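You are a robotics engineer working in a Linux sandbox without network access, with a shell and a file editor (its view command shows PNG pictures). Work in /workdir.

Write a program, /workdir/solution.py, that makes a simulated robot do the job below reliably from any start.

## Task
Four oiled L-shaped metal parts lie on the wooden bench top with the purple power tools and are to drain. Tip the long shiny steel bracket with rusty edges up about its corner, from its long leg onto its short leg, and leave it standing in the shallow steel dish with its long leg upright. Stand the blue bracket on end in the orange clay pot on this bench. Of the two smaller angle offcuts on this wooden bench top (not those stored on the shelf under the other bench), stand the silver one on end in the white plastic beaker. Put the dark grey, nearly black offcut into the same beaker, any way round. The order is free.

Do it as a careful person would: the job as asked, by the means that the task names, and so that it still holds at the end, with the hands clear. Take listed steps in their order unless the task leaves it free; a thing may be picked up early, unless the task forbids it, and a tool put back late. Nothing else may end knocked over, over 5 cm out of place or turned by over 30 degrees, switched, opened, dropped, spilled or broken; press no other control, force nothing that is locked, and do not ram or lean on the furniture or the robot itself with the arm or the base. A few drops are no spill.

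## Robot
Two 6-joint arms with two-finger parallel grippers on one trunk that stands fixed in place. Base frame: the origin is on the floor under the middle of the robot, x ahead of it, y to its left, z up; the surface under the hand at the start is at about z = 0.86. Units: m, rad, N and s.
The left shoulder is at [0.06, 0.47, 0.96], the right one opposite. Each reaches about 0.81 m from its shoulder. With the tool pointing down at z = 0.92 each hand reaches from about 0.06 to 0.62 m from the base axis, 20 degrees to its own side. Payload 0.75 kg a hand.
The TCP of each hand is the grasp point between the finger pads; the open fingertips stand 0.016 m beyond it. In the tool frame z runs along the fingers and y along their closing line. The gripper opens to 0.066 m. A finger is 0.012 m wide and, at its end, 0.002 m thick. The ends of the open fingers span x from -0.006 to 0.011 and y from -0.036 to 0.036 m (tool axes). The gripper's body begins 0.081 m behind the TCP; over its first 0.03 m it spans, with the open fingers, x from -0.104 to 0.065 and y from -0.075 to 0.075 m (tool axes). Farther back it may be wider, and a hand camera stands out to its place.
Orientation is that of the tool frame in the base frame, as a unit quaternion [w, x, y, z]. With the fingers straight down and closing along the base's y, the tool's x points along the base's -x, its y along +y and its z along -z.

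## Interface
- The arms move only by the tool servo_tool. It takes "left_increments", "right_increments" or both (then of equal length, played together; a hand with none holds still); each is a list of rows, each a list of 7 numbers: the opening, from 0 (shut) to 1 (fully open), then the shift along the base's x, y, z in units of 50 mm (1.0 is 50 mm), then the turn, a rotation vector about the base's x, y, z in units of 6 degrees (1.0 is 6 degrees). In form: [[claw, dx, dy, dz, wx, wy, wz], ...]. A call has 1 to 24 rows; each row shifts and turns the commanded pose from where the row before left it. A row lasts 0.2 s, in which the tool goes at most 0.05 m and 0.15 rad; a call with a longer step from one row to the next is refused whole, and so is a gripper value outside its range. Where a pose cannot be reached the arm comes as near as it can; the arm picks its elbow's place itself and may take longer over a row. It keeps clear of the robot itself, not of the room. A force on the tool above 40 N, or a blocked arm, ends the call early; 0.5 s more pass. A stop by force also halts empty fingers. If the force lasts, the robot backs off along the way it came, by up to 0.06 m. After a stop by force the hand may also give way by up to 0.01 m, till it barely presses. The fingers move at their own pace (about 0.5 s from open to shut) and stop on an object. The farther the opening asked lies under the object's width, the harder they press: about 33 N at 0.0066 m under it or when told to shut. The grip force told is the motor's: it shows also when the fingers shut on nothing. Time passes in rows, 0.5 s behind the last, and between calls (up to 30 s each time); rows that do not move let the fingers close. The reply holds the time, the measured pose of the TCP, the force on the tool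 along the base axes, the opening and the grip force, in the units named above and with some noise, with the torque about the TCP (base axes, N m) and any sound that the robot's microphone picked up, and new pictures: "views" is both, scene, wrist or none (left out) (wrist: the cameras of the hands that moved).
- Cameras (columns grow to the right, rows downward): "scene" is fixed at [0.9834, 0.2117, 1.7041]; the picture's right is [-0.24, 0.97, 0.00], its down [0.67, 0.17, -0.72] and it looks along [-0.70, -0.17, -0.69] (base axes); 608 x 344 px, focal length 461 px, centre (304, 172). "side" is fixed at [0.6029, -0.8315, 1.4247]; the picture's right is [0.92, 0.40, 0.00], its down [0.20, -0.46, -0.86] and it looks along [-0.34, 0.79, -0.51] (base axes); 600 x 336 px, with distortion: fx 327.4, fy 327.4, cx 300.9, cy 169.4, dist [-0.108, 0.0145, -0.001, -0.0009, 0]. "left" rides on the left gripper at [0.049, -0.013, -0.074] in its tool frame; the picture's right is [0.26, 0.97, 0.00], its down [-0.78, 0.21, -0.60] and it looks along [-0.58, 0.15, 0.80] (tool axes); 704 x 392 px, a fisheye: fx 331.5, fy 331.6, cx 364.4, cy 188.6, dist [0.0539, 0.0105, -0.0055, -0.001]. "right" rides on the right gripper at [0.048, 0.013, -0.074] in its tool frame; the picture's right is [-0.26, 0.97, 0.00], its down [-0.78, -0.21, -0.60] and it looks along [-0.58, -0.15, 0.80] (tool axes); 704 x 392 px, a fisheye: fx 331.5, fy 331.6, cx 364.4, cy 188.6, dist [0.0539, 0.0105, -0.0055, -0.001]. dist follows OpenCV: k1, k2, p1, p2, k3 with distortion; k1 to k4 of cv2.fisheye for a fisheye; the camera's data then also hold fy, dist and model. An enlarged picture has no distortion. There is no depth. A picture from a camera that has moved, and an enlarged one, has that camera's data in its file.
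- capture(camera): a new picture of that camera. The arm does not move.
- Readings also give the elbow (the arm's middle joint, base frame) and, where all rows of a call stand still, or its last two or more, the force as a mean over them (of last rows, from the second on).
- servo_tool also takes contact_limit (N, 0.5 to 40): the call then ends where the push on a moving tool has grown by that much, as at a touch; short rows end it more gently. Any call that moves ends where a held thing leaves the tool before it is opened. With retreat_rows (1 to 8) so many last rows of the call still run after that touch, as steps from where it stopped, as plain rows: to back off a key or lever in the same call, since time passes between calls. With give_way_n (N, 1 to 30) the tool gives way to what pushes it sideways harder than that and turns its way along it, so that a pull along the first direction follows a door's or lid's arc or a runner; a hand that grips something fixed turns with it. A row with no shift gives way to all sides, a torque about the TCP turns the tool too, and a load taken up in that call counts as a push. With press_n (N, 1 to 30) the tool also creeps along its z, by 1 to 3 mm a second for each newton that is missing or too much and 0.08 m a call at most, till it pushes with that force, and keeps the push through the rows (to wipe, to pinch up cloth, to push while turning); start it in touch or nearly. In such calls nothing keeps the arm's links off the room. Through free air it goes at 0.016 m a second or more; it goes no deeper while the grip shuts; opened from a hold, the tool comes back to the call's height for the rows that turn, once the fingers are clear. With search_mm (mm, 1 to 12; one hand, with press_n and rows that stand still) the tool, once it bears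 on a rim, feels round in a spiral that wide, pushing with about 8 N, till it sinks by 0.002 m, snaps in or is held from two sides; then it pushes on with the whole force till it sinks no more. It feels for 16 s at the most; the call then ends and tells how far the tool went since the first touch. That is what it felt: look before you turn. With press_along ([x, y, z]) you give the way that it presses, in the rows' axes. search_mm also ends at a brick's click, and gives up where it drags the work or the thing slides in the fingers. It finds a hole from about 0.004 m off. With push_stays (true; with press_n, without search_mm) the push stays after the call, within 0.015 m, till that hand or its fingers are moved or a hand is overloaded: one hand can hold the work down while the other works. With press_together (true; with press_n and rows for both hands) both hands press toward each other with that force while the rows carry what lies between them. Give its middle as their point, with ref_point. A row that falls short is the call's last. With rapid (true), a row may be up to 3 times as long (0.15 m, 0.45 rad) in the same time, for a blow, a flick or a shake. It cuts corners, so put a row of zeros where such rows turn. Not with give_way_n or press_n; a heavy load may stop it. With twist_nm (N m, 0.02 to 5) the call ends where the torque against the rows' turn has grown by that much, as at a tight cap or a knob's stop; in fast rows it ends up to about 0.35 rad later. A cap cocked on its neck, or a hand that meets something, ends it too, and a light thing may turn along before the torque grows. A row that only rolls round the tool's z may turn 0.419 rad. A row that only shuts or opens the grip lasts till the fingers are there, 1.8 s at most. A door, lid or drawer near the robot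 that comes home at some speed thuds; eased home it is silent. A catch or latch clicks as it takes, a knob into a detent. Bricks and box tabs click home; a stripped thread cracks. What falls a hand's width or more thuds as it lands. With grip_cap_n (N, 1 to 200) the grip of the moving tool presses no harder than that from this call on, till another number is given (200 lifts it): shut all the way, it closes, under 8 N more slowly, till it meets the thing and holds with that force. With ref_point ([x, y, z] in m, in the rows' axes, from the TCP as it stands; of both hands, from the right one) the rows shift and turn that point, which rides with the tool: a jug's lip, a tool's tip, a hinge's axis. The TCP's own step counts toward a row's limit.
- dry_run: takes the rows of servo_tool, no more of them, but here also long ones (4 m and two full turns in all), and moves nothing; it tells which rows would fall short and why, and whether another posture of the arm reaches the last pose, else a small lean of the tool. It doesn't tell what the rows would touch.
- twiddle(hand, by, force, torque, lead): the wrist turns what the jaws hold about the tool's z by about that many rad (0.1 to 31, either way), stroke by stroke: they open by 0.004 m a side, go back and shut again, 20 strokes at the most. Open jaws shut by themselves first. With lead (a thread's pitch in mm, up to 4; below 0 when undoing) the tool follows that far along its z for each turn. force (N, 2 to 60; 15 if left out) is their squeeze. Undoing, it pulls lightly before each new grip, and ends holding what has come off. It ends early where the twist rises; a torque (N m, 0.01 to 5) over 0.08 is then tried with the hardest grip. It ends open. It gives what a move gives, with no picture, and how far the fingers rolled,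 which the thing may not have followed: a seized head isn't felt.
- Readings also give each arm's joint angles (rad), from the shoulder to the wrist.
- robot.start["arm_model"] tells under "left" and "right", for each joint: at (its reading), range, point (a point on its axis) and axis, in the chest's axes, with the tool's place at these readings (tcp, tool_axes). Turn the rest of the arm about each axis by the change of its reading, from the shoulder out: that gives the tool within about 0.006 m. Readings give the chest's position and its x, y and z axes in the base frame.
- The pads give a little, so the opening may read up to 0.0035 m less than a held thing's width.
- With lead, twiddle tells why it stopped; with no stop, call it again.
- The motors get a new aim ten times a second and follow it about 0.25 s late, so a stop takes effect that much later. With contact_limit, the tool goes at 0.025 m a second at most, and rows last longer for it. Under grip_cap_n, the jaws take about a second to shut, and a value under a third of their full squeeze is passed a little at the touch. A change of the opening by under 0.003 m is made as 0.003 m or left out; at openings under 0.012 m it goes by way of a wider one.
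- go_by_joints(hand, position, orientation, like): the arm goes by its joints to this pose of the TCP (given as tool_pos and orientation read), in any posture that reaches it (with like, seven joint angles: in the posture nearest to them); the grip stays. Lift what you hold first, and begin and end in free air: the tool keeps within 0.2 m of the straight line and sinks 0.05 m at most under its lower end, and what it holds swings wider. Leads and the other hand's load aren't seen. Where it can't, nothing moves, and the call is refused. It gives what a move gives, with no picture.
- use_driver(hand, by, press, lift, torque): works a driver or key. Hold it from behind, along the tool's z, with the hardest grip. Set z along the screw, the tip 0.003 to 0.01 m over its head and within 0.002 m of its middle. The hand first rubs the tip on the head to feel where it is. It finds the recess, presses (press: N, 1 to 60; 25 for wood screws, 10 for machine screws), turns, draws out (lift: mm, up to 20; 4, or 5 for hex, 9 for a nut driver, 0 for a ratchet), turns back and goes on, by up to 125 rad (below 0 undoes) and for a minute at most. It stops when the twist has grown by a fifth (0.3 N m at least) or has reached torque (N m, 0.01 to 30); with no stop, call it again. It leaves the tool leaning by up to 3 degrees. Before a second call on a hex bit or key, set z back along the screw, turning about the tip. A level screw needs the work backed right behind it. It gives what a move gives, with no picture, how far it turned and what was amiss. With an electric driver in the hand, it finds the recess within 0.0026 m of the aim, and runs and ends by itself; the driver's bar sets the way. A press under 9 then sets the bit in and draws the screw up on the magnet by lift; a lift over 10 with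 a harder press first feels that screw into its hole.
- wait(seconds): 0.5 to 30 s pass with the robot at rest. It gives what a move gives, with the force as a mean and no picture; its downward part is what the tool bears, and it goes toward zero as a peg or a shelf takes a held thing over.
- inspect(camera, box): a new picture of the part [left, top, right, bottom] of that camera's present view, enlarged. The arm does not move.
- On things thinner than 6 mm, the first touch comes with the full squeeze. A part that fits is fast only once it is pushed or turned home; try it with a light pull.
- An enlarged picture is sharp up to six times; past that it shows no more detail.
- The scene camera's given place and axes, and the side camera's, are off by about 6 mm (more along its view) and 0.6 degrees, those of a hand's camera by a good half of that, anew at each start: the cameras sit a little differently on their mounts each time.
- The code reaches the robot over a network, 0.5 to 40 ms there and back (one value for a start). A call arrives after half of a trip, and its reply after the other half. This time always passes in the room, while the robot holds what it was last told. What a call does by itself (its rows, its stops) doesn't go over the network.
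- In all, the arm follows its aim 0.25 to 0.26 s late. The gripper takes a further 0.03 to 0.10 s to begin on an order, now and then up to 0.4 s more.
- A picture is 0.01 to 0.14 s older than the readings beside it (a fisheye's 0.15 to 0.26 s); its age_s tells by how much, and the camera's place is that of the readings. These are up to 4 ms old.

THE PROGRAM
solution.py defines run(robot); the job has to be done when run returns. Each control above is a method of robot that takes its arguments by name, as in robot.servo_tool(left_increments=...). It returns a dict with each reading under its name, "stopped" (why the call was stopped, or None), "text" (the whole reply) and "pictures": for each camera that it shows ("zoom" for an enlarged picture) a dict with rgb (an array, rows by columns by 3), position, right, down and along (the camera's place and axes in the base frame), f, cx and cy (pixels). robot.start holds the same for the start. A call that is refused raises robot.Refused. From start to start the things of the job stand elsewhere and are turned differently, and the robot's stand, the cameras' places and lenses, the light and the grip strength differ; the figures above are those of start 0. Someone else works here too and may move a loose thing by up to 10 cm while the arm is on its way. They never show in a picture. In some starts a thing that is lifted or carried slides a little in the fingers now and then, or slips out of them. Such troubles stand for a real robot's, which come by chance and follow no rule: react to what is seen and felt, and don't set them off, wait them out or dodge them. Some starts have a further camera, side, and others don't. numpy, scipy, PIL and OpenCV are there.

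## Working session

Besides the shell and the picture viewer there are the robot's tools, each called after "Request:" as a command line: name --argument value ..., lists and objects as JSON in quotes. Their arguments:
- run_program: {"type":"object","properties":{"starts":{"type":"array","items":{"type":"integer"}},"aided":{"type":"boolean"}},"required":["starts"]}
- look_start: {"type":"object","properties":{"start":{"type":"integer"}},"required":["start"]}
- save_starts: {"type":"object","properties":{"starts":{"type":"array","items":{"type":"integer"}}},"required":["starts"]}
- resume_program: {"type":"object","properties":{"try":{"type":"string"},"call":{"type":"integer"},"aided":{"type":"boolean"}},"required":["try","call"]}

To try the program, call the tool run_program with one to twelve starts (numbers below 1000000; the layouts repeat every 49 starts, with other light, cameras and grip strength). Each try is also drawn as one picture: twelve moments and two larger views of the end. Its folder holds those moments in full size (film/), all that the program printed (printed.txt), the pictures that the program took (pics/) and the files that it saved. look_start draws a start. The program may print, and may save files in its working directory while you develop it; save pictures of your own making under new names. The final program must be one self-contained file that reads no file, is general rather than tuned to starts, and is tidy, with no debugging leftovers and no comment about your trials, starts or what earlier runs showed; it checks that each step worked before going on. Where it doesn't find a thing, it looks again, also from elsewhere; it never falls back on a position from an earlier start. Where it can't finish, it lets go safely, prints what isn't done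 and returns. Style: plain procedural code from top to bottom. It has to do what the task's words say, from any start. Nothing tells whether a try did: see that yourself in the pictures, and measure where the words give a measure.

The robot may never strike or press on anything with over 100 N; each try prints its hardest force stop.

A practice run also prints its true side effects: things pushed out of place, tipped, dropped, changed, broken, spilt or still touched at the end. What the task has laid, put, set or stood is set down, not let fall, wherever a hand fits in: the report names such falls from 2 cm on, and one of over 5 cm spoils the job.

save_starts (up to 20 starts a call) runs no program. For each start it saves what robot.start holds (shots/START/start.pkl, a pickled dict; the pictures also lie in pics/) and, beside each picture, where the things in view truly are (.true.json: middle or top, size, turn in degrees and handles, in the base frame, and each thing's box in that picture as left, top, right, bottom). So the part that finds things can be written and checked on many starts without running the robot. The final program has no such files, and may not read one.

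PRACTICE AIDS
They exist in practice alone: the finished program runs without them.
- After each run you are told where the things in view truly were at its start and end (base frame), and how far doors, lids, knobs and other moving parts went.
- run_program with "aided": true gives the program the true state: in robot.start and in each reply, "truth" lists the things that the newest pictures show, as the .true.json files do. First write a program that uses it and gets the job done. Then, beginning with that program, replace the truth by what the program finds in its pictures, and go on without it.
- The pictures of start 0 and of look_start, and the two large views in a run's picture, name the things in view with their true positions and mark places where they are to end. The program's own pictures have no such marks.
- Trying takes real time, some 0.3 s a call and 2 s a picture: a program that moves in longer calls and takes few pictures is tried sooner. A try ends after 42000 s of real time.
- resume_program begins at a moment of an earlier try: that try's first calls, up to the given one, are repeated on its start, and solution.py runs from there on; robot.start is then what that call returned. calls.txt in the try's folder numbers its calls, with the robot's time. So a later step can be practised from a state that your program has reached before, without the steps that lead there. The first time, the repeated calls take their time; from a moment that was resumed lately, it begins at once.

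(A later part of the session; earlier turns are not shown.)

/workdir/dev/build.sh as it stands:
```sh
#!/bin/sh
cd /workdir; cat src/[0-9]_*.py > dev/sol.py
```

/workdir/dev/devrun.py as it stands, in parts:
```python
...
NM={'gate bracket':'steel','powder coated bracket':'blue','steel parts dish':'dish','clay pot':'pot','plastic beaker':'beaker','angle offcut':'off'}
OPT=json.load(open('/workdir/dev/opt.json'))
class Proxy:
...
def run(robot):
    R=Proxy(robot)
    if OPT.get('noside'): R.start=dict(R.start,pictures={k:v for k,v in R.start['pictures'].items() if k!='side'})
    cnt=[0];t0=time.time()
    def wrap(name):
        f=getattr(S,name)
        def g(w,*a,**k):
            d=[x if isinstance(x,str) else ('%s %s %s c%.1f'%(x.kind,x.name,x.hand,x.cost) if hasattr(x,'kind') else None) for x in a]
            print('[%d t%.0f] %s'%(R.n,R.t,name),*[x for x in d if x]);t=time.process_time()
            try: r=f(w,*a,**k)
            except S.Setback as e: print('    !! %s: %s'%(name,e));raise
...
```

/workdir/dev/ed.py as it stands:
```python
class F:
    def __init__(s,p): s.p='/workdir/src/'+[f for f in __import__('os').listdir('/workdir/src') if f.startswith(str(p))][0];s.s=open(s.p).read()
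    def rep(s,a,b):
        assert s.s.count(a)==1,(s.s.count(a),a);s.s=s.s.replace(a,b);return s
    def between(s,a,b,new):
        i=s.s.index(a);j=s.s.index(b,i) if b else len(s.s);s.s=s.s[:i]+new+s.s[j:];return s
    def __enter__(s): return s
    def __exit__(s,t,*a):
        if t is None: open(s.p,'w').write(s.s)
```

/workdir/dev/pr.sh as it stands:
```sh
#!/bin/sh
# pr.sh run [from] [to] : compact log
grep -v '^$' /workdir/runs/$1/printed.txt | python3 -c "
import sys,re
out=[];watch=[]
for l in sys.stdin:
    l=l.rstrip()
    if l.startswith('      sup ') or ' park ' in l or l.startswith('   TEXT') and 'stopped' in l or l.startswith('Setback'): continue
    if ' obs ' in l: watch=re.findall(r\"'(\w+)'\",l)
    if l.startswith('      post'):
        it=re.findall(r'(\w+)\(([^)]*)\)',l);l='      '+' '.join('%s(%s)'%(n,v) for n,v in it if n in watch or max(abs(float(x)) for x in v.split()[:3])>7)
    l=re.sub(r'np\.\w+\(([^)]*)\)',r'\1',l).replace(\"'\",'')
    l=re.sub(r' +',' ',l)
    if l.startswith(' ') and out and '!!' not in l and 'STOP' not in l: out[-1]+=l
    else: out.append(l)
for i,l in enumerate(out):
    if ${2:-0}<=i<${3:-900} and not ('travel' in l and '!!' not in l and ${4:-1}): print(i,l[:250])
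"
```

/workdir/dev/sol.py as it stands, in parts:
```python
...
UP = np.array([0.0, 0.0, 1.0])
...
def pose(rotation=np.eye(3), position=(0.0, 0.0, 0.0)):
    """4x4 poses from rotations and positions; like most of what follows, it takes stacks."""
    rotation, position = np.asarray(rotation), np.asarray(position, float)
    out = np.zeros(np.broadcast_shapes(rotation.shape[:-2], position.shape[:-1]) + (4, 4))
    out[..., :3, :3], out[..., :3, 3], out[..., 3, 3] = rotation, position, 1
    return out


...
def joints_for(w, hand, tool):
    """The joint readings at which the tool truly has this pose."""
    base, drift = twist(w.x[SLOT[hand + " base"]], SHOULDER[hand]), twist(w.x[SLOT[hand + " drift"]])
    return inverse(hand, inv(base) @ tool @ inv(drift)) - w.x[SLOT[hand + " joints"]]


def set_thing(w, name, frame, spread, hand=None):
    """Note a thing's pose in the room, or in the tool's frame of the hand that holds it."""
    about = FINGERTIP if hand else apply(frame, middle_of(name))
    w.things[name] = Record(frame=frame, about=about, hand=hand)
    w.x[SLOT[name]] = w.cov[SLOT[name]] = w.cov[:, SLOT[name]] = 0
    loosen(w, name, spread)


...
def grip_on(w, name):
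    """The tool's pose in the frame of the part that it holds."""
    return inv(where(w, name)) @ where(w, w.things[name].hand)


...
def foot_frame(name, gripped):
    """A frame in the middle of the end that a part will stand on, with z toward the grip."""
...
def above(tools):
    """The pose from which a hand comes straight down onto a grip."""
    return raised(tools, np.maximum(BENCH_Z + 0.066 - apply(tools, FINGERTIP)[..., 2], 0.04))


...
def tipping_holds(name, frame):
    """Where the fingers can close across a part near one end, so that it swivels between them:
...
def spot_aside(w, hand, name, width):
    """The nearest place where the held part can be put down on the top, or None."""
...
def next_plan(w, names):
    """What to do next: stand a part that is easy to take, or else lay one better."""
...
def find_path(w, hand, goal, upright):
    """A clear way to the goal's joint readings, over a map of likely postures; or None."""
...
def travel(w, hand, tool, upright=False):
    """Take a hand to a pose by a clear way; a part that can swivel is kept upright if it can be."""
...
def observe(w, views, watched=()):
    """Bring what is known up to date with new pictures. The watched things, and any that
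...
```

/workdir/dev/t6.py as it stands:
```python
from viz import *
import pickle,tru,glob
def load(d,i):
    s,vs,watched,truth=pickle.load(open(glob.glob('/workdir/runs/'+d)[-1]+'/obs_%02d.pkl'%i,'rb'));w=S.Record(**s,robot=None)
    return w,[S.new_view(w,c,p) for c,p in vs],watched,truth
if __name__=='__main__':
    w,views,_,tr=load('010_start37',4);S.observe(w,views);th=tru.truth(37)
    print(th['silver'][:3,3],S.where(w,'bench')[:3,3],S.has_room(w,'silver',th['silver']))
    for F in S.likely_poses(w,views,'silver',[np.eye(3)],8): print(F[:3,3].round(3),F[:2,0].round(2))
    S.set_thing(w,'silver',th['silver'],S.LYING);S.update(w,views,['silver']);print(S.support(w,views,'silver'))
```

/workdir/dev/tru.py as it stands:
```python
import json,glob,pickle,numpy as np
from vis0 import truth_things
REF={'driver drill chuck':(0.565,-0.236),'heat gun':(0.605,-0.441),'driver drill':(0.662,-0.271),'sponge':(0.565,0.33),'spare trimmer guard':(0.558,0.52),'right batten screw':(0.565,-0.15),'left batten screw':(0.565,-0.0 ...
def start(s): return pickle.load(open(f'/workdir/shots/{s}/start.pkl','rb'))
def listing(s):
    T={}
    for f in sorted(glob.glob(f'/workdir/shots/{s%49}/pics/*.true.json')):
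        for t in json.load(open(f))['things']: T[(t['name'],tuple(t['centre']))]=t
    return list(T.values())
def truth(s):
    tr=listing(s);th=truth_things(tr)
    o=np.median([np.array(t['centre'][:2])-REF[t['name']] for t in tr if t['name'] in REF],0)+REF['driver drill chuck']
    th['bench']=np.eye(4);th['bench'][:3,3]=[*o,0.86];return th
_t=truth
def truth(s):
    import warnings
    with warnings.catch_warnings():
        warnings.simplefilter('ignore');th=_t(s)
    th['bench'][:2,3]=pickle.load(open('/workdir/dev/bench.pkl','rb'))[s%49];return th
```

View /tmp/a.png

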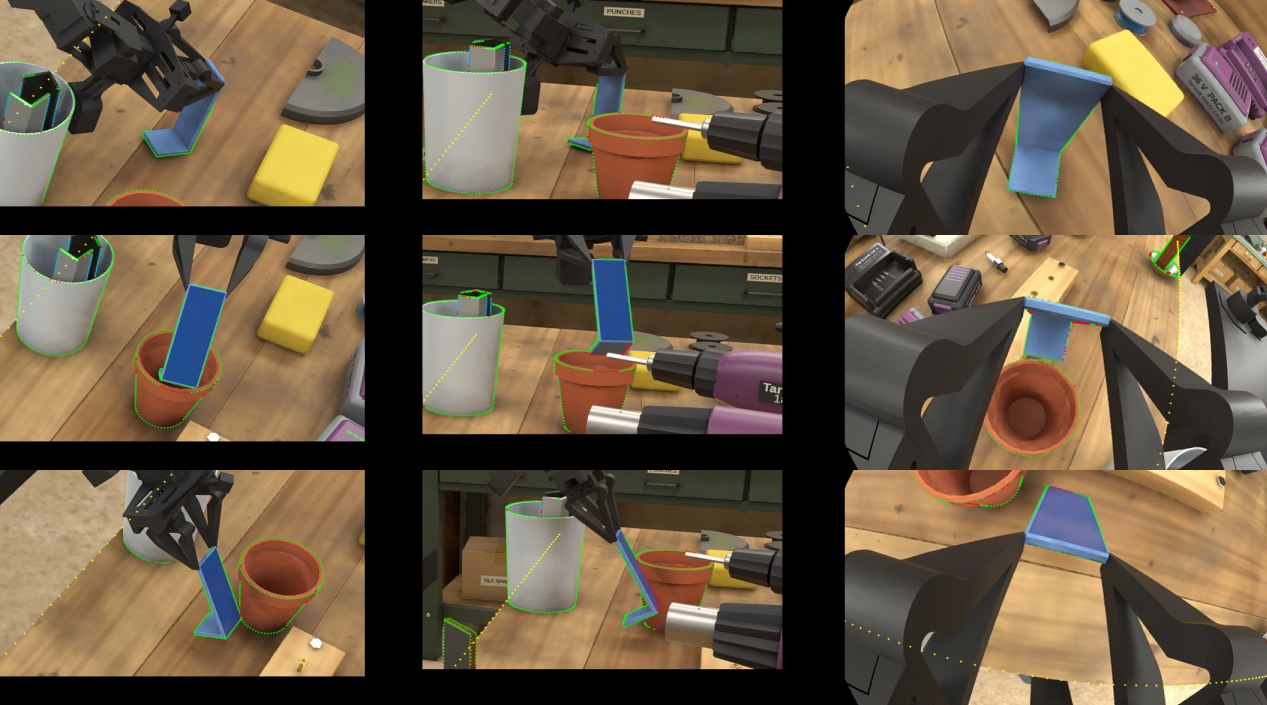

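```bash
cd /workdir; df -h . | tail -1; du -sh runs/015*; cat src/3_sight.py
```

```text
/dev/vda        252G  4.9G   77G   6% /
223M	runs/015_start50
297M	runs/015_start68
249M	runs/015_start74
187M	runs/015_start84
# ---------------------------------------------------------------- pictures

def new_view(w, camera, picture):
    """A picture with its camera's data and, for each colour, how well each pixel has it."""
    image = cv2.GaussianBlur(picture["rgb"].astype(np.float32), (0, 0), 0.7)
    logs = np.log(image + 8)
    red, yellow, light = logs[..., 0] - logs[..., 1], logs[..., 1] - logs[..., 2], logs.mean(-1)
    wood = (red > 0.12) & (red < 0.45) & (yellow > 0.28) & (yellow < 0.7) & (light > 4.2)
    light = light - (np.median(light[wood]) if wood.sum() > 500 else 5.0)
    plain = ramp(red, -0.25, -0.13) * ramp(yellow, -0.2, -0.1)
    colours = {
        "grey": plain * ramp(red + yellow, 0.42, 0.2) * ramp(light, -0.8, -0.45),
        "dark": plain * ramp(red + yellow, 0.65, 0.4) * ramp(light, -0.15, -0.45),
        "blue": ramp(red, -0.06, -0.18) * ramp(yellow, -0.05, -0.15),
        "clay": ramp(red, 0.35, 0.55) * ramp(yellow, 0.0, 0.15),
        "purple": ramp(red, 0.1, 0.25) * ramp(yellow, -0.08, -0.2),
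        "pale": ramp(light, 0.08, 0.28) * ramp(yellow, 0.12, 0.22),
    }
    colours["steel"] = np.maximum(colours["grey"], colours["clay"])
    axes = Rotation.from_matrix(np.array([picture[k] for k in ("right", "down", "along")]).T)
    frame, joints = pose(axes.as_matrix(), picture["position"]), None
    if camera in HANDS:
        frame, joints = inv(read_tool(w, camera)) @ frame, read_joints(w, camera)
    return Record(camera=camera, picture=picture, image=image, colours=colours, frame=frame,
                  joints=joints, drift=None, arms=None)


def camera_at(w, view, x=None):
    x = (w.x if x is None else x).copy()
    frame = twist(x[..., SLOT[view.camera]], view.frame[:3, 3]) @ view.frame
    if view.drift is not None:
        x[..., SLOT[view.camera + " drift"]] = view.drift
    return tool_at(w, view.camera, view.joints, x) @ frame if view.camera in HANDS else frame


def project(picture, points):
    """The pixels of points that are given in the camera's frame."""
    radius, depth = np.hypot(points[..., 0], points[..., 1]) + 1e-12, points[..., 2]
    angle, k = np.arctan2(radius, depth), picture.get("dist")
    if picture.get("model") == "fisheye":
        reach = angle * np.polyval([k[3], k[2], k[1], k[0], 1], angle ** 2)
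    else:
        reach = np.tan(np.minimum(angle, 1.2))
        if k is not None:
            reach = reach * np.polyval([k[4], k[1], k[0], 1], reach ** 2)
    flat = points[..., :2] * np.where(angle < 1.3, reach / radius, 1e3 / radius)[..., None]
    focal = (picture["f"], picture.get("fy", picture["f"]))
    return flat * focal + (picture["cx"] - 0.5, picture["cy"] - 0.5)


def in_picture(picture, pixels, border=4):
    size = np.array(picture["rgb"].shape[1::-1])
    return ((pixels > border) & (pixels < size - 1 - border)).all(-1)


def sample(image, pixels):
    return cv2.remap(image, pixels.astype(np.float32), None, cv2.INTER_LINEAR)


def hidden(w, view, eye, places, points):
    """Which points the robot and the things at these places hide from a view's eye."""
    if view.arms is None:
        view.arms = [solid for hand in HANDS for solid in arm_solids(w, hand)]
    out = behind_blocks(view.arms, eye, points, 0.0015 if view.camera in HANDS else 0.004)
    solids = []
    for name, frame in places.items():
        if name in CUPS:
            out |= behind_wall(name, apply(inv(frame), eye), apply(inv(frame), points))
        else:
            solids += part_blocks(name, frame) if name in PARTS else blocks(OUTFIT, frame)
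    return out | behind_blocks(solids, eye, points, 0.001) if solids else out


# ---------------------------------------------------------------- outlines

def prism_edges(front, back, step):
    """Points on the edges of a prism: place, direction, and for the two faces that meet
    there the outward normal and the direction into the face."""
    rows, count = [], len(front)
    cap = unit(np.cross(front, np.roll(front, -1, 0)).sum(0))
    cap *= np.sign(cap @ (front[0] - back[0]))
    spin = np.sign(np.cross(front, np.roll(front, -1, 0)).sum(0) @ cap)
    along, deep = unit(np.roll(front, -1, 0) - front), unit(back - front)
    sides = spin * unit(np.cross(deep, along))
    for i in range(count):
        j = (i + 1) % count
        inward = spin * np.cross(cap, along[i])
        for start, end, faces in (
                (front[i], back[i], (sides[i], along[i], sides[i - 1], -along[i - 1])),
                (front[i], front[j], (sides[i], deep[i], cap, inward)),
                (back[i], back[j], (sides[i], -deep[i], -cap, inward))):
            n = max(1, round(norm(end - start) / step))
            rows += [(start + (end - start) * (k + 0.5) / n, (end - start) / n, *faces) for k in range(n)]
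    return np.array(rows)


def part_edges(name):
    a, b, width, t = PARTS[name]
    profile = np.array([(0, 0, 0), (a, 0, 0), (a, 0, t), (t, 0, t), (t, 0, b), (0, 0, b)])
    return prism_edges(profile - (0, width / 2, 0), profile + (0, width / 2, 0), 0.003)


def finger_outline(opening):
    """The edges of the open fingers' inner faces, as their own camera sees them."""
    corners = np.array([(-0.0113, 0.0021, -0.015), (-0.0019, 0, 0.0165),
                        (0.0083, 0, 0.0165), (0.0183, 0.0021, -0.015)]) + (0, opening / 2, 0)
    rows = []
    for start, end, count in zip(corners, corners[1:], (16, 8, 16)):
        points = np.linspace(start, end, count + 2)[1:-1]
        rows += [(point, points[1] - points[0], corners.mean(0) + (0, 0.01, 0) - point) for point in points]
    return np.vstack([rows, np.multiply(rows, (1, -1, 1))])


def barrel_edges():
    circle = np.roll(turn(2, np.arange(16) * np.pi / 8)[..., 0], 1, axis=1)
    return np.vstack([prism_edges(apply(frame, front * circle - (half[0], 0, 0)),
                                  apply(frame, 0.028 * circle + (half[0], 0, 0)), 0.006)
                      for (frame, half, _), front in zip(blocks(BARRELS), (0.025, 0.028))])


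def batten_edges():
    middle, half, _, _ = BATTEN
    top = middle + np.array([(-1, -1, 1), (1, -1, 1), (1, 1, 1), (-1, 1, 1)]) * half
    return prism_edges(top, top - 1e-4 * UP, 0.005)


EDGES = {name: part_edges(name) for name in PARTS}
EDGES.update(purple=barrel_edges(), pale=batten_edges())
STEP = 1e-5


def prism_outline(edges, eye, counted=True):
    """Place, direction and inward direction of each edge point, and whether it lies between
    a (counted) face that the eye sees and one that it doesn't."""
    first, second = ((((eye - edges[:, :1]) * edges[:, [2, 4]]).sum(2) > 0) & counted).T
    inward = np.where(first[:, None], edges[:, 3], edges[:, 5])
    return np.stack([edges[:, 0], edges[:, 1], inward], 1), first != second


def part_outline(name, colour, eye, up):
    """The outline of the faces that show a colour, and that of the part's other faces: bare metal
    mirrors the wood, unless it faces upward or mirrors a leg that does. The steel bracket is
    bare on its inner faces only; the others have the colour of clay."""
    edges, solids = EDGES[name], part_blocks(name)
    points, normals = edges[:, 0], edges[:, [2, 4]]
    inner = np.isclose((normals * edges[:, :1]).sum(2), PARTS[name][3])
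    faces = inner ^ (colour == "clay") if name == "steel" else True
    lit = (normals @ up > 0.4) | (inner & (max(up[0], up[2]) > 0.7)) | (colour in ("blue", "clay"))
    lit_rows, lit_rim = prism_outline(edges, eye, faces & lit)
    rows, rim = prism_outline(edges, eye)
    backed = behind_blocks(solids, 2 * points - eye, points, -0.0002)
    keep = ~behind_blocks(solids, eye, points, -0.0002) & ~(backed & rim)
    return lit_rows[lit_rim & keep], rows[rim & keep & prism_outline(edges, eye, faces & ~lit)[1]]


def cup_outline(name, eye, step=0.004):
    """The rim, the sides and the near half of the foot."""
    def ring(radius, z, angles, inward):
        out = turn(2, angles)[..., 0]
        return np.stack([radius * out + z * UP, step * np.cross(UP, out), inward * UP - out], 1)

    profile, facing = CUPS[name].profile, np.arctan2(eye[1], eye[0])
    rows = [ring(*profile[-1], np.arange(0, 2 * np.pi, step / profile[-1][0]), 0)]
    for (r0, z0), (r1, z1) in zip(profile, profile[1:]):
        slope = (r1 - r0) / (z1 - z0)
        cosine = (r0 + slope * (eye[2] - z0)) / norm(eye[:2])
        if abs(cosine) >= 1 or name == "dish" or z1 - z0 < step:
            continue
        half = np.arccos(cosine)
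        if z0 == 0:
            rows.append(ring(r0, 0, facing + np.arange(-half, half, step / r0), 1))
        for out in turn(2, [facing - half, facing + half])[..., 0]:
            rows.append([((r0 + slope * (z - z0)) * out + z * UP, step * (slope * out + UP), -out)
                         for z in np.arange(z0 + step, z1 - step / 2, step)])
    return np.vstack(rows)


def outline_rows(w, name, colour, eye, up):
    """The outline that has a thing's colour inside it, and the one that may have any."""
    if name in PARTS:
        return part_outline(name, colour, eye, up)
    if name in CUPS:
        rows = cup_outline(name, eye)
    elif name in HANDS:
        rows = finger_outline(w.reply[name + "_width"])
    else:
        rows, rim = prism_outline(EDGES[colour], eye)
        if colour == "pale":
            rim &= ~behind_blocks(blocks(OUTFIT[1:]), eye, rows[:, 0], 0.0)
        rows = rows[rim]
    return rows, rows[:0]


def outline(w, view, name, colour, cameras, frames, others):
    """The outline that a thing (or a hand's fingertips) should show in a view: pixels, outward
    normals, weights, and how the pixels move with each unknown. The cameras and frames are
    the present ones, followed by those after a small step in each unknown."""
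    frame = inv(cameras[0]) @ frames[0]
    rows, mirrors = outline_rows(w, name, colour, inv(frame)[:3, 3], frames[0, 2, :3])
    rows, coloured = np.vstack([rows, mirrors]), np.arange(len(rows) + len(mirrors)) < len(rows)
    pixels = project(view.picture, apply(frame, rows[:, 0]))
    keep = coloured | (cdist(pixels, pixels[coloured]).min(1, initial=9) > 4)
    keep &= in_picture(view.picture, pixels)
    if name in COLOUR and keep.any():
        keep &= ~hidden(w, view, cameras[0, :3, 3], others, apply(frames[0], rows[:, 0]))
    if keep.sum() < 3:
        return None
    rows, points, pixels, coloured = rows[keep], rows[keep, 0], pixels[keep], coloured[keep]
    nearby = project(view.picture, apply(frame, points[:, None] + STEP * np.eye(3)))
    slope = np.swapaxes(nearby - pixels[:, None], 1, 2) / STEP
    tangent, inward = (np.einsum("nij,nj->ni", slope, rows[:, k]) for k in (1, 2))
    normals = unit(tangent)[:, ::-1] * (1, -1)
    normals *= -np.sign((normals * inward).sum(1))[:, None]
    change, about = (inv(cameras[1:] @ frame) @ frames[1:] - np.eye(4)) / STEP, middle_of(name)
    motion = np.vstack([(change[:, :3, 3] + change[:, :3, :3] @ about).T,
                        change[:, 2, 1], change[:, 0, 2], change[:, 1, 0]])
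    flow = np.concatenate([slope, np.cross((points - about)[:, None], slope)], -1)
    trust = np.where(coloured, 1, 0.4)
    return Record(view=view, pixels=pixels, normals=normals, flow=flow, motion=motion,
                  weight=trust * np.minimum(norm(tangent, axis=1) / 4, 1), coloured=coloured,
                  length=trust * norm(rows[:, 1], axis=1), colour=view.colours[colour])


def outlines(w, views, names):
    steps = w.x + STEP * np.vstack([np.zeros(len(w.x)), np.eye(len(w.x))])
    places = {name: where(w, name) for name in w.things}
    cameras = [camera_at(w, view, steps) for view in views]
    found = []
    for name in names:
        frames, others = where(w, name, steps), without(places, name)
        colours = TWO_COLOURS.get(name, [COLOUR.get(name, "dark")])
        found += [outline(w, view, name, colour, camera, frames, others)
                  for view, camera in zip(views, cameras) for colour in colours
                  if name in (view.camera, *COLOUR)]
    return [line for line in found if line]


def nearest_edges(line, radius):
    """For each outline point, how far along its normal the best edge lies, and how good it is."""
    offsets = np.arange(-radius - 3, radius + 3.1, 0.5)
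    pixels = line.pixels[:, None] + line.normals[:, None] * offsets[:, None]
    tangent = (line.normals[:, ::-1] * (1, -1))[:, None]
    values = sum(sample(line.view.image, pixels + k * tangent) for k in (-1.5, 0, 1.5)) / 3
    slope = norm(values[:, 2:] - values[:, :-2], axis=2)
    before, here, after = slope[:, 4:-6], slope[:, 5:-5], slope[:, 6:-4]
    colour = sample(line.colour, pixels)
    inside = np.max([colour[:, k:k - 12] for k in (1, 2, 3, 4)], 0)
    inside = np.maximum(inside, 0.6 * ~line.coloured[:, None])
    outside, offsets = np.mean([colour[:, k:k - 12] for k in (9, 10, 11)], 0), offsets[6:-6]
    quality = here / (here + 12) * (0.15 + inside) * (1 - 0.6 * outside) * (here >= before) * (here > after)
    best = np.arange(len(quality)), (quality * np.exp(-0.5 * (offsets / radius) ** 2)).argmax(1)
    bend = np.minimum(before[best] - 2 * here[best] + after[best], -1e-6)
    return offsets[best[1]] + np.clip(0.25 * (before[best] - after[best]) / bend, -0.5, 0.5), quality[best]


def support(w, views, name):
    """How much of a thing's outline is in sight (m), and what share of it the pictures show."""
    seen = shown = 0.0
    for line in outlines(w, views, [name]):
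        offset, quality = nearest_edges(line, 3)
        seen += line.length.sum()
        shown += (line.length * ramp(quality, 0.05, 0.35) * ramp(np.abs(offset), 2.5, 1.0)).sum()
    return seen, shown / max(seen, 1e-6)


# ---------------------------------------------------------------- fitting

def align(w, views, names, mean):
    """Try errors for those that lay the outlines on their colours: at random and ever finer,
    then along each direction in which the outlines can still slide."""
    values, vectors = np.linalg.eigh(w.cov)
    root = vectors * np.sqrt(np.maximum(values, 0))
    best = np.linalg.lstsq(root, w.x - mean, rcond=1e-6)[0]
    for scale in (1.2, 0.6, 0.3, 0.15, 0.0, 0.0):
        lines = outlines(w, views, names)
        flows = [line.flow[::2] @ (line.motion @ root) for line in lines]
        across = [np.einsum("ni,nij->nj", line.normals[::2], flow) for line, flow in zip(lines, flows)]
        strength, directions = np.linalg.eigh(sum((a.T @ a / len(a) for a in across), np.zeros_like(root)))
        directions = directions[:, strength > 1].T
        if not len(directions):
            return
        steps = (scale * w.random.standard_normal((600, len(directions))) if scale
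                 else np.kron(np.linspace(-2.5, 2.5, 41)[:, None], np.eye(len(directions))))
        steps = np.vstack([np.zeros(len(directions)), steps]) @ directions
        score = -0.25 * ((best + steps) ** 2).sum(1)
        for line, flow in zip(lines, flows):
            moved = line.pixels[::2, None] + np.swapaxes(flow @ steps.T, 1, 2)
            gap = np.clip(0.4 * scale * np.sqrt((flow ** 2).sum(-1).mean()), 2, 8)
            soft, out = cv2.GaussianBlur(line.colour, (0, 0), gap * 0.7), gap * line.normals[::2, None]
            score += line.weight[::2] @ (sample(soft, moved - out) - sample(soft, moved + out))
        best = best + steps[score.argmax()]
        w.x = mean + root @ best


def refine(w, views, names, mean, radii=(6, 4, 3, 2, 2)):
    """Pull the outlines onto the edges in the pictures. Gives the new covariance."""
    floor = np.diag([0.0004 ** 2] * 3 + [(0.3 * DEG) ** 2] * 3)
    cov = w.cov
    for radius in radii:
        edges = [(line, *nearest_edges(line, radius)) for line in outlines(w, views, names)]
        start = w.x
        for _ in range(3):
            information, pull = np.zeros_like(w.cov), np.zeros_like(w.x)
            for line, offset, quality in edges:
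                slope = np.einsum("ni,nij->nj", line.normals, line.flow)
                miss = offset - slope @ (line.motion @ (w.x - start))
                weight = line.weight * quality * (quality > 0.1) / (1 + (miss / (0.4 * radius)) ** 2) ** 2
                normal = (slope.T * weight) @ slope
                soften = line.motion.T @ inv(np.eye(6) + normal @ floor)
                information += soften @ normal @ line.motion
                pull += soften @ ((slope.T * weight) @ offset + normal @ line.motion @ (start - mean))
            cov = np.linalg.solve(np.eye(len(mean)) + w.cov @ information, w.cov)
            w.x = mean + cov @ pull
    return (cov + cov.T) / 2


def resting_poses(name):
    """The rotations in which a thing can rest on the bench, the usual one first."""
    if name not in PARTS:
        return [np.eye(3)]
    roof = turn(1, np.pi - np.arctan2(PARTS[name][1], PARTS[name][0]))
    others = [turn(0, np.pi / 2), turn(0, -np.pi / 2), turn(1, -np.pi / 2)]
    return [np.eye(3), roof] + (others if name in BRACKETS else others[:1])


def template(name, rotation):
    """A thing's pose at rest about the origin, points of its colour, and points around it."""
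    if name == "bench":
        inside, ring = [], []
        for frame, half, _ in blocks(BARRELS):
            along = np.linspace(0.008 - half[0], half[0] - 0.008, 8)
            inside.append(apply(frame, grid(along, [-0.015, 0.015], [0.0])))
            ring += [apply(frame, grid(along, [-0.042, 0.042], [0.0])),
                     apply(frame, grid([-half[0] - 0.025, half[0] + 0.025], [-0.015, 0, 0.015], [0.0]))]
        return np.eye(4), np.vstack(inside), np.vstack(ring)
    if name in CUPS:
        (r0, _), (r1, height) = CUPS[name].profile[0], CUPS[name].profile[-1]
        circle = turn(2, np.arange(16) * np.pi / 8)[..., 0]
        rim = height * UP
        inside = [0.8 * r0 * circle + 0.01 * UP, (r1 - 0.006) * circle + rim, 0.5 * r1 * circle + rim]
        return np.eye(4), np.vstack(inside), np.vstack([(r1 + 0.01) * circle + rim, (r1 + 0.005) * circle])
    points = block_points(part_blocks(name), 0.01) @ rotation.T
    frame = pose(rotation, -np.append((points.min(0) + points.max(0))[:2] / 2, points[:, 2].min()))
    solids = part_blocks(name, frame)
    inside = block_points([(f, np.maximum(half - 0.005, 0), 0) for f, half, _ in solids], 0.012)
    ring = grid(np.arange(-0.11, 0.111, 0.01), np.arange(-0.11, 0.111, 0.01), [0.0])
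    shadow = np.min([block_distance(solids, ring + z * UP) for z in np.arange(0, 0.05, 0.004)], 0)
    return frame, inside, ring[np.abs(shadow - 0.012) < 0.0055]


def on_bench(w, points, margin):
    local = apply(inv(where(w, "bench")), points)[..., :2]
    return ((local > np.add(FREE_TOP[0], margin)) & (local < np.subtract(FREE_TOP[1], margin))).all(-1)


def has_room(w, name, frame):
    """Whether a thing could be there: on the top, and not inside another."""
    if name == "bench":
        return True
    points = apply(frame, PART_POINTS[name] if name in PARTS else template(name, None)[1])
    others = obstacles(w, None, [name] + [part for part in PARTS if GOAL[part] == name])
    gaps = np.min([distance(others, np.stack([points, points * (1, 1, 0) + (BENCH_Z + 0.002) * UP], 1))]
                  + [norm(points[:, :2] - cup[:2, 3], axis=1) - 0.035 for _, cup in others.cups], 0)
    return on_bench(w, points.mean(0), 0.0) and (gaps < 0.004).mean() < 0.12


def end_for_end(name, frame):
    return twist(np.append(np.zeros(3), np.pi * UP), apply(frame, middle_of(name))) @ frame


def colour_map(w, views, name, points):
    """How well the views that reach each point of a grid show a thing's colour there."""
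    others = without({other: where(w, other) for other in w.things}, name)
    total, weights, rough = 0.1, 0.3, points[1::3, 1::3]
    for view in views:
        camera = camera_at(w, view)
        pixels = project(view.picture, apply(inv(camera), points))
        clear = ~hidden(w, view, camera[:3, 3], others, rough.reshape(-1, 3))
        weight = cv2.resize(np.float32(clear.reshape(rough.shape[:2])), pixels.shape[1::-1])
        weight *= in_picture(view.picture, pixels)
        total = total + weight * sample(view.colours[COLOUR[name]], pixels)
        weights = weights + weight
    return total / weights


def likely_poses(w, views, name, rotations):
    """Slide a thing's template over the top and give the poses at which its colour fits best."""
    cell, pad, low, high = 0.004, 80, (0.12, -0.76), (0.86, 0.76)
    if name != "bench":
        low, high = np.add(FREE_TOP, where(w, "bench")[:2, 3]) + [[-0.06], [0.06]]
    xs, ys = np.arange(low[0], high[0], cell), np.arange(low[1], high[1], cell)
    cells = grid(xs, ys, [BENCH_Z]).reshape(len(xs), len(ys), 3)
    layers, peaks, within = {}, [], name == "bench" or on_bench(w, cells, 0.0)

    def mean_at(points):
        steps = np.round(points / (cell, cell, 0.01)).astype(int) + (pad, pad, 0)
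        for level in set(steps[:, 2]) - set(layers):
            layer = colour_map(w, views, name, cells + 0.01 * level * UP)
            layers[level] = np.pad(layer, pad, mode="edge")
        return sum(layers[k][i:i + len(xs), j:j + len(ys)] for i, j, k in steps) / len(steps)

    for rotation in rotations:
        frame, inside, ring = template(name, rotation)
        for spin in turn(2, np.arange(0, 360, 7.5 if name in PARTS else 360) * DEG):
            score = np.float32(mean_at(inside @ spin.T) - 0.7 * mean_at(ring @ spin.T))
            tops = (score == cv2.dilate(score, np.ones((9, 9)))) & (score > 0.1) & within
            scores, places = score[tops], cells[tops]
            peaks += [(scores[k], pose(spin, places[k]) @ frame) for k in np.argsort(-scores)[:4]]
    chosen, corners, needed = [], np.vstack([middle_of(name), 0.05 * np.eye(3)]), 0.0
    for score, frame in sorted(peaks, key=lambda peak: -peak[0]):
        if len(chosen) >= (10 if name in PARTS else 4) or score < needed:
            break
        gaps = norm(apply(np.reshape(chosen, (-1, 4, 4)), corners) - apply(frame, corners), axis=2)
        crowded = (gaps[:, 0] < 0.06).sum() >= 6
        if not crowded and gaps.max(1).min(initial=1) > 0.03 and has_room(w, name, frame):
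            chosen += [frame] + [end_for_end(name, frame)] * (name in PARTS)
            needed = max(needed, 0.45 * score)
    return chosen


def remembered(w):
    return w.x.copy(), w.cov.copy(), dict(w.things)


def can_rest(w, name, frame):
    """Whether a part's lowest point is at a height at which its cup or the top can bear it."""
    return -0.005 < height_of(name, frame) < CUPS[GOAL[name]].seat + 0.008


def try_poses(w, views, name, frames, spread, needed, hand=None, possible=None):
    """Fit a thing from each of these poses (in the tool's frame, if a hand holds it). Gives the
    best possible fit that shows the needed share of its outline and beats the present pose."""
    def evidence():
        seen, share = support(w, views, name)
        return seen * (share - 0.35), share

    kept, winner = (w.x, w.cov, w.things), None
    best = max(1.1 * evidence()[0] + 0.02 if name in w.things else 0, 0.01 if hand else 0.04)
    for frame in frames:
        w.x, w.cov, w.things = kept[0].copy(), kept[1].copy(), dict(kept[2])
        set_thing(w, name, frame, spread, hand)
        mean = w.x.copy()
        align(w, views, [name], mean)
        refine(w, views, [name], mean, (4, 3, 2))
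        (score, share), frame = evidence(), where(w, name)
        if score > best and share > needed and (hand or possible(w, name, frame)):
            best, winner = score, inv(where(w, hand)) @ frame if hand else frame
    w.x, w.cov, w.things = kept
    return winner


def search(w, views, name, rotations, needed=0.45):
    """Look all over the top for a thing that rests in one of these rotations."""
    frames = likely_poses(w, views, name, rotations)
    spread = SQUARE if name == "bench" else LYING
    return try_poses(w, views, name, frames, spread, needed, possible=has_room)


def search_cup(w, views, name, frame, needed):
    """Look for a part that stood so in its cup and may have tipped."""
    return try_poses(w, views, name, leaning_poses(name, frame), LOOSE, needed, possible=can_rest)


def swivelled_poses(frame):
    """The poses to which a held part may have turned between the fingers."""
    return twist(np.outer(np.arange(-84, 85, 14) * DEG, (0, 0, 0, 0, 1, 0)), FINGERTIP) @ frame


def leaning_poses(name, frame):
    """The poses to which a part that stood so in its cup may have tipped."""
    corners = apply(frame, block_points(part_blocks(name), 1))
    foot = corners[corners[:, 2] < corners[:, 2].min() + 0.02]
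    heading = np.arctan2(frame[1, 2], frame[0, 2])
    count, angles = (4, (25, 60, 80)) if name == "steel" else (6, (12, 24))
    return [frame] + [twist(np.append(np.zeros(3), angle * DEG * np.cross(UP, ahead)),
                            foot[(foot @ ahead - foot[:, 2]).argmax()]) @ frame
                      for ahead in turn(2, heading + np.arange(count) * 2 * np.pi / count)[..., 0]
                      for angle in angles]


def update(w, views, names):
    """Fit the named things and the cameras to new pictures, and keep the result."""
    mean = w.x.copy()
    align(w, views, names, mean)
    w.cov = refine(w, views, names, mean)
    for name, thing in w.things.items():
        frame = twist(w.x[SLOT[name]], thing.about) @ thing.frame
        w.things[name] = Record(frame=frame, hand=thing.hand,
                                about=thing.about if thing.hand else apply(frame, middle_of(name)))
        w.x[SLOT[name]] = 0


def fit_fingers(w, view):
    """Learn how a hand's camera sits on its mount from where it sees the open fingers."""
    hand = view.camera
    for _ in range(3):
        if w.arms[hand].sighted or w.reply[hand + "_width"] < 0.06:
            return
        kept = remembered(w)
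        update(w, [view], [hand])
        w.arms[hand].sighted = support(w, [view], hand)[1] > 0.65
        if not w.arms[hand].sighted:
            w.x, w.cov, w.things = kept
```

```bash
cd /workdir/dev; python - <<'E'
from ed import F
with F(4) as f:
    f.rep('''    axis = axis if axis @ np.cross(along, UP) > -0.1 else -axis
''','')
    f.rep('''        for point, axis, width, extra in tipping_holds(name, frame):
''','''        for point, axis, width, extra in tipping_holds(name, frame):
            if np.cross(foot_frame(name, point)[:3, 2], frame[2, :3]) @ axis < 0:
                axis = np.negative(axis)
''')
    f.rep('''def spot_aside(w, hand, name, width):
    """The nearest place where the held part can be put down on the top, or None."""
    grip, here''','''def spot_aside(w, plan):
    """The nearest place where the held part can be put down on the top, or None. A bracket that
    has been tipped would swivel if it were held level, so it is rather left standing."""
    hand, name, width = plan.hand, plan.name, plan.width
    wanted = 4 if plan.kind == "tip" else 0
    grip, here''')
    f.rep('2 * (rank not in (0, 4))','3 * (rank != wanted)')
with F(6) as f:
    f.rep('spot_aside(w, plan.hand, plan.name, plan.width)','spot_aside(w, plan)')
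    f.rep('''    travel(w, hand, above(spot @ grip_on(w, name)))''','''    travel(w, hand, above(spot @ grip_on(w, name)), plan.kind == "tip")''')
E
cd ..; sh dev/build.sh; export OMP_NUM_THREADS=1 OPENBLAS_NUM_THREADS=1; cd dev; cat > q20.py <<'E'
import t6,time,numpy as np
import sol as S
for i in (46,47):
    w,V,wa,_=t6.load('015_start68',i);S.observe(w,V,wa)
    plan=S.Record(hand='left',name='blue',width=.04,kind='tip')
    t=time.time();sp=S.spot_aside(w,plan);print(i,time.time()-t);print(sp.round(2))
    p=S.find_path(w,'left',S.joints_for(w,'left',S.above(sp@S.grip_on(w,'blue'))),True);print(None if p is None else len(p))
    S.set_thing(w,'blue',sp,S.LYING)
    p=S.next_plan(w,['blue']);print({k:v for k,v in vars(p).items() if k!='grip'})
E
python q20.py; python plan49.py '[0,3,19,35]'
```

```text
46 0.8664891719818115
[[ 0.    0.   -1.    0.57]
 [ 0.    1.    0.    0.14]
 [ 1.    0.    0.    0.86]
 [ 0.    0.    0.    1.  ]]
None
{'cost': np.float64(4.516013003005633), 'hand': 'left', 'name': 'blue', 'kind': 'tip', 'width': 0.04, 'opening': np.float64(0.062), 'point': (0.094, 0, 0.0025), 'axis': (0, 1, 0), 'slide': 0.0, 'facing': 1, 'first': np.float64(0.6981317007977318), 'last': np.float64(0.6981317007977318)}
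47 1.1291441917419434
[[ 0.   -0.34 -0.94  0.54]
 [ 0.    0.94 -0.34  0.36]
 [ 1.    0.    0.    0.86]
 [ 0.    0.    0.    1.  ]]
None
{'cost': np.float64(1.6466482218862664), 'hand': 'left', 'name': 'blue', 'kind': 'shift', 'width': 0.005, 'opening': np.float64(0.032), 'spot': array([[ 0.        , -0.98480775, -0.17364818,  0.52280059],
       [ 0.        ,  0.17364818, -0.98480775,  0.3768679 ],
       [ 1.        ,  0.        ,  0.        ,  0.86      ],
       [ 0.        ,  0.        ,  0.        ,  1.        ]]), 'then': np.float64(1.271453800277281)}
0 42s steel r 0.7/0.3 f1 40>-30 s0 | dark l 3.9/0.4 l30 | silver r 5.1/1.9 l30 | SHIFT blue r 8.4 | SHIFT blue r 4.9 | blue l 4.5/0.8 f-1 -40>-40 s0
3 4s steel r 1.4/0.3 f1 -20>-60 s0 | silver l 2.3/0.4 l45 | dark l 2.6/0.7 l45 | SHIFT blue r 5.4 | blue l 2.7/0.4 f-1 -40>-30 s0
19 16s silver l 2.7/0.5 l35 | dark l 4.5/1.2 l30 | SHIFT steel r 7.5 | steel r 2.6/0.3 f1 -10>-60 s0 | SHIFT blue l 6.0 | blue l 4.0/0.4 f-1 -40>-40 s0
35 8s steel r 1.5/0.1 f1 20>0 s0 | silver l 2.3/0.4 l45 | dark l 2.5/0.5 l45 | SHIFT blue l 2.6 | blue l 1.3/0.2 f1 50>10 s0
```

```bash
cd /workdir; python - <<'E'
import json
s=open('dev/devrun.py').read()
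s=s.replace("if OPT.get('noside'): R.start=","if OPT.get('noside') and int(round(sum(robot.start['left_tool_pos'])*1e4))%OPT['noside']==0: print('NOSIDE');R.start=")
open('dev/devrun.py','w').write(s)
o=json.load(open('dev/opt.json')); o['noside']=3; json.dump(o,open('dev/opt.json','w'))
E
cat > dev/sum.sh <<'E'
#!/bin/sh
# compact summary of runs: sh dev/sum.sh 016
for d in /workdir/runs/$1_start*; do b=$(basename $d); echo "== $b"; sh /workdir/dev/pr.sh $b 0 3000 | grep -E 'NOSIDE|STOP|!!|\] pick|MOVED|Not done|END|TEXT|Trace|Error' | sed -E 's/ (pot|beaker|dish|silver|dark|blue|steel)\([^)]*\)//g; s/the commanded pose.*//; s/ cpu [0-9.]+//' | cut -c1-130 | awk '/\] pick/{printf "%s:%s %s %s %s; ",$1,$5,$6,substr($7,1,1),$8; p=1; next}{if(p)print ""; p=0; print}'; done
E
(while true; do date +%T; free -m | sed -n 2p; ps -eo rss,pcpu,cmd --sort=-rss | head -10 | cut -c1-90; sleep 120; done > /tmp/mon.txt 2>&1 &) ; sh dev/sum.sh 015 | tail -12
```

```text
159  !! travel: stopped in row 19 (left hand): the held thing left the tool; 
160  !! lay_down: stopped in row 19 (left hand): the held thing left the tool; 
166:shift blue l c1.9; 
172  STOPPED call 367 stopped in row 6 (left hand): the held thing left the tool; 
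178:shift blue l c1.8; 193:tip blue l c1.2; 
232 END calls 482 t 686.6 real 1162
== 015_start74
12:shift steel r c2.1; 29:tip steel r c0.8; 53:shift silver l c3.8; 69:stand silver l c2.4; 88:shift blue l c3.3; 103:tip blue l c2.2; 127:shift dark l c4.1; 142:stand dark l c2.5; 
176 END calls 411 t 489.7 real 869
== 015_start84
12:tip steel r c1.5; 37:stand dark l c2.4; 57:stand silver l c2.4; 76:shift blue l c2.9; 91:tip blue l c1.8; 
130 END calls 287 t 338.2 real 596
```

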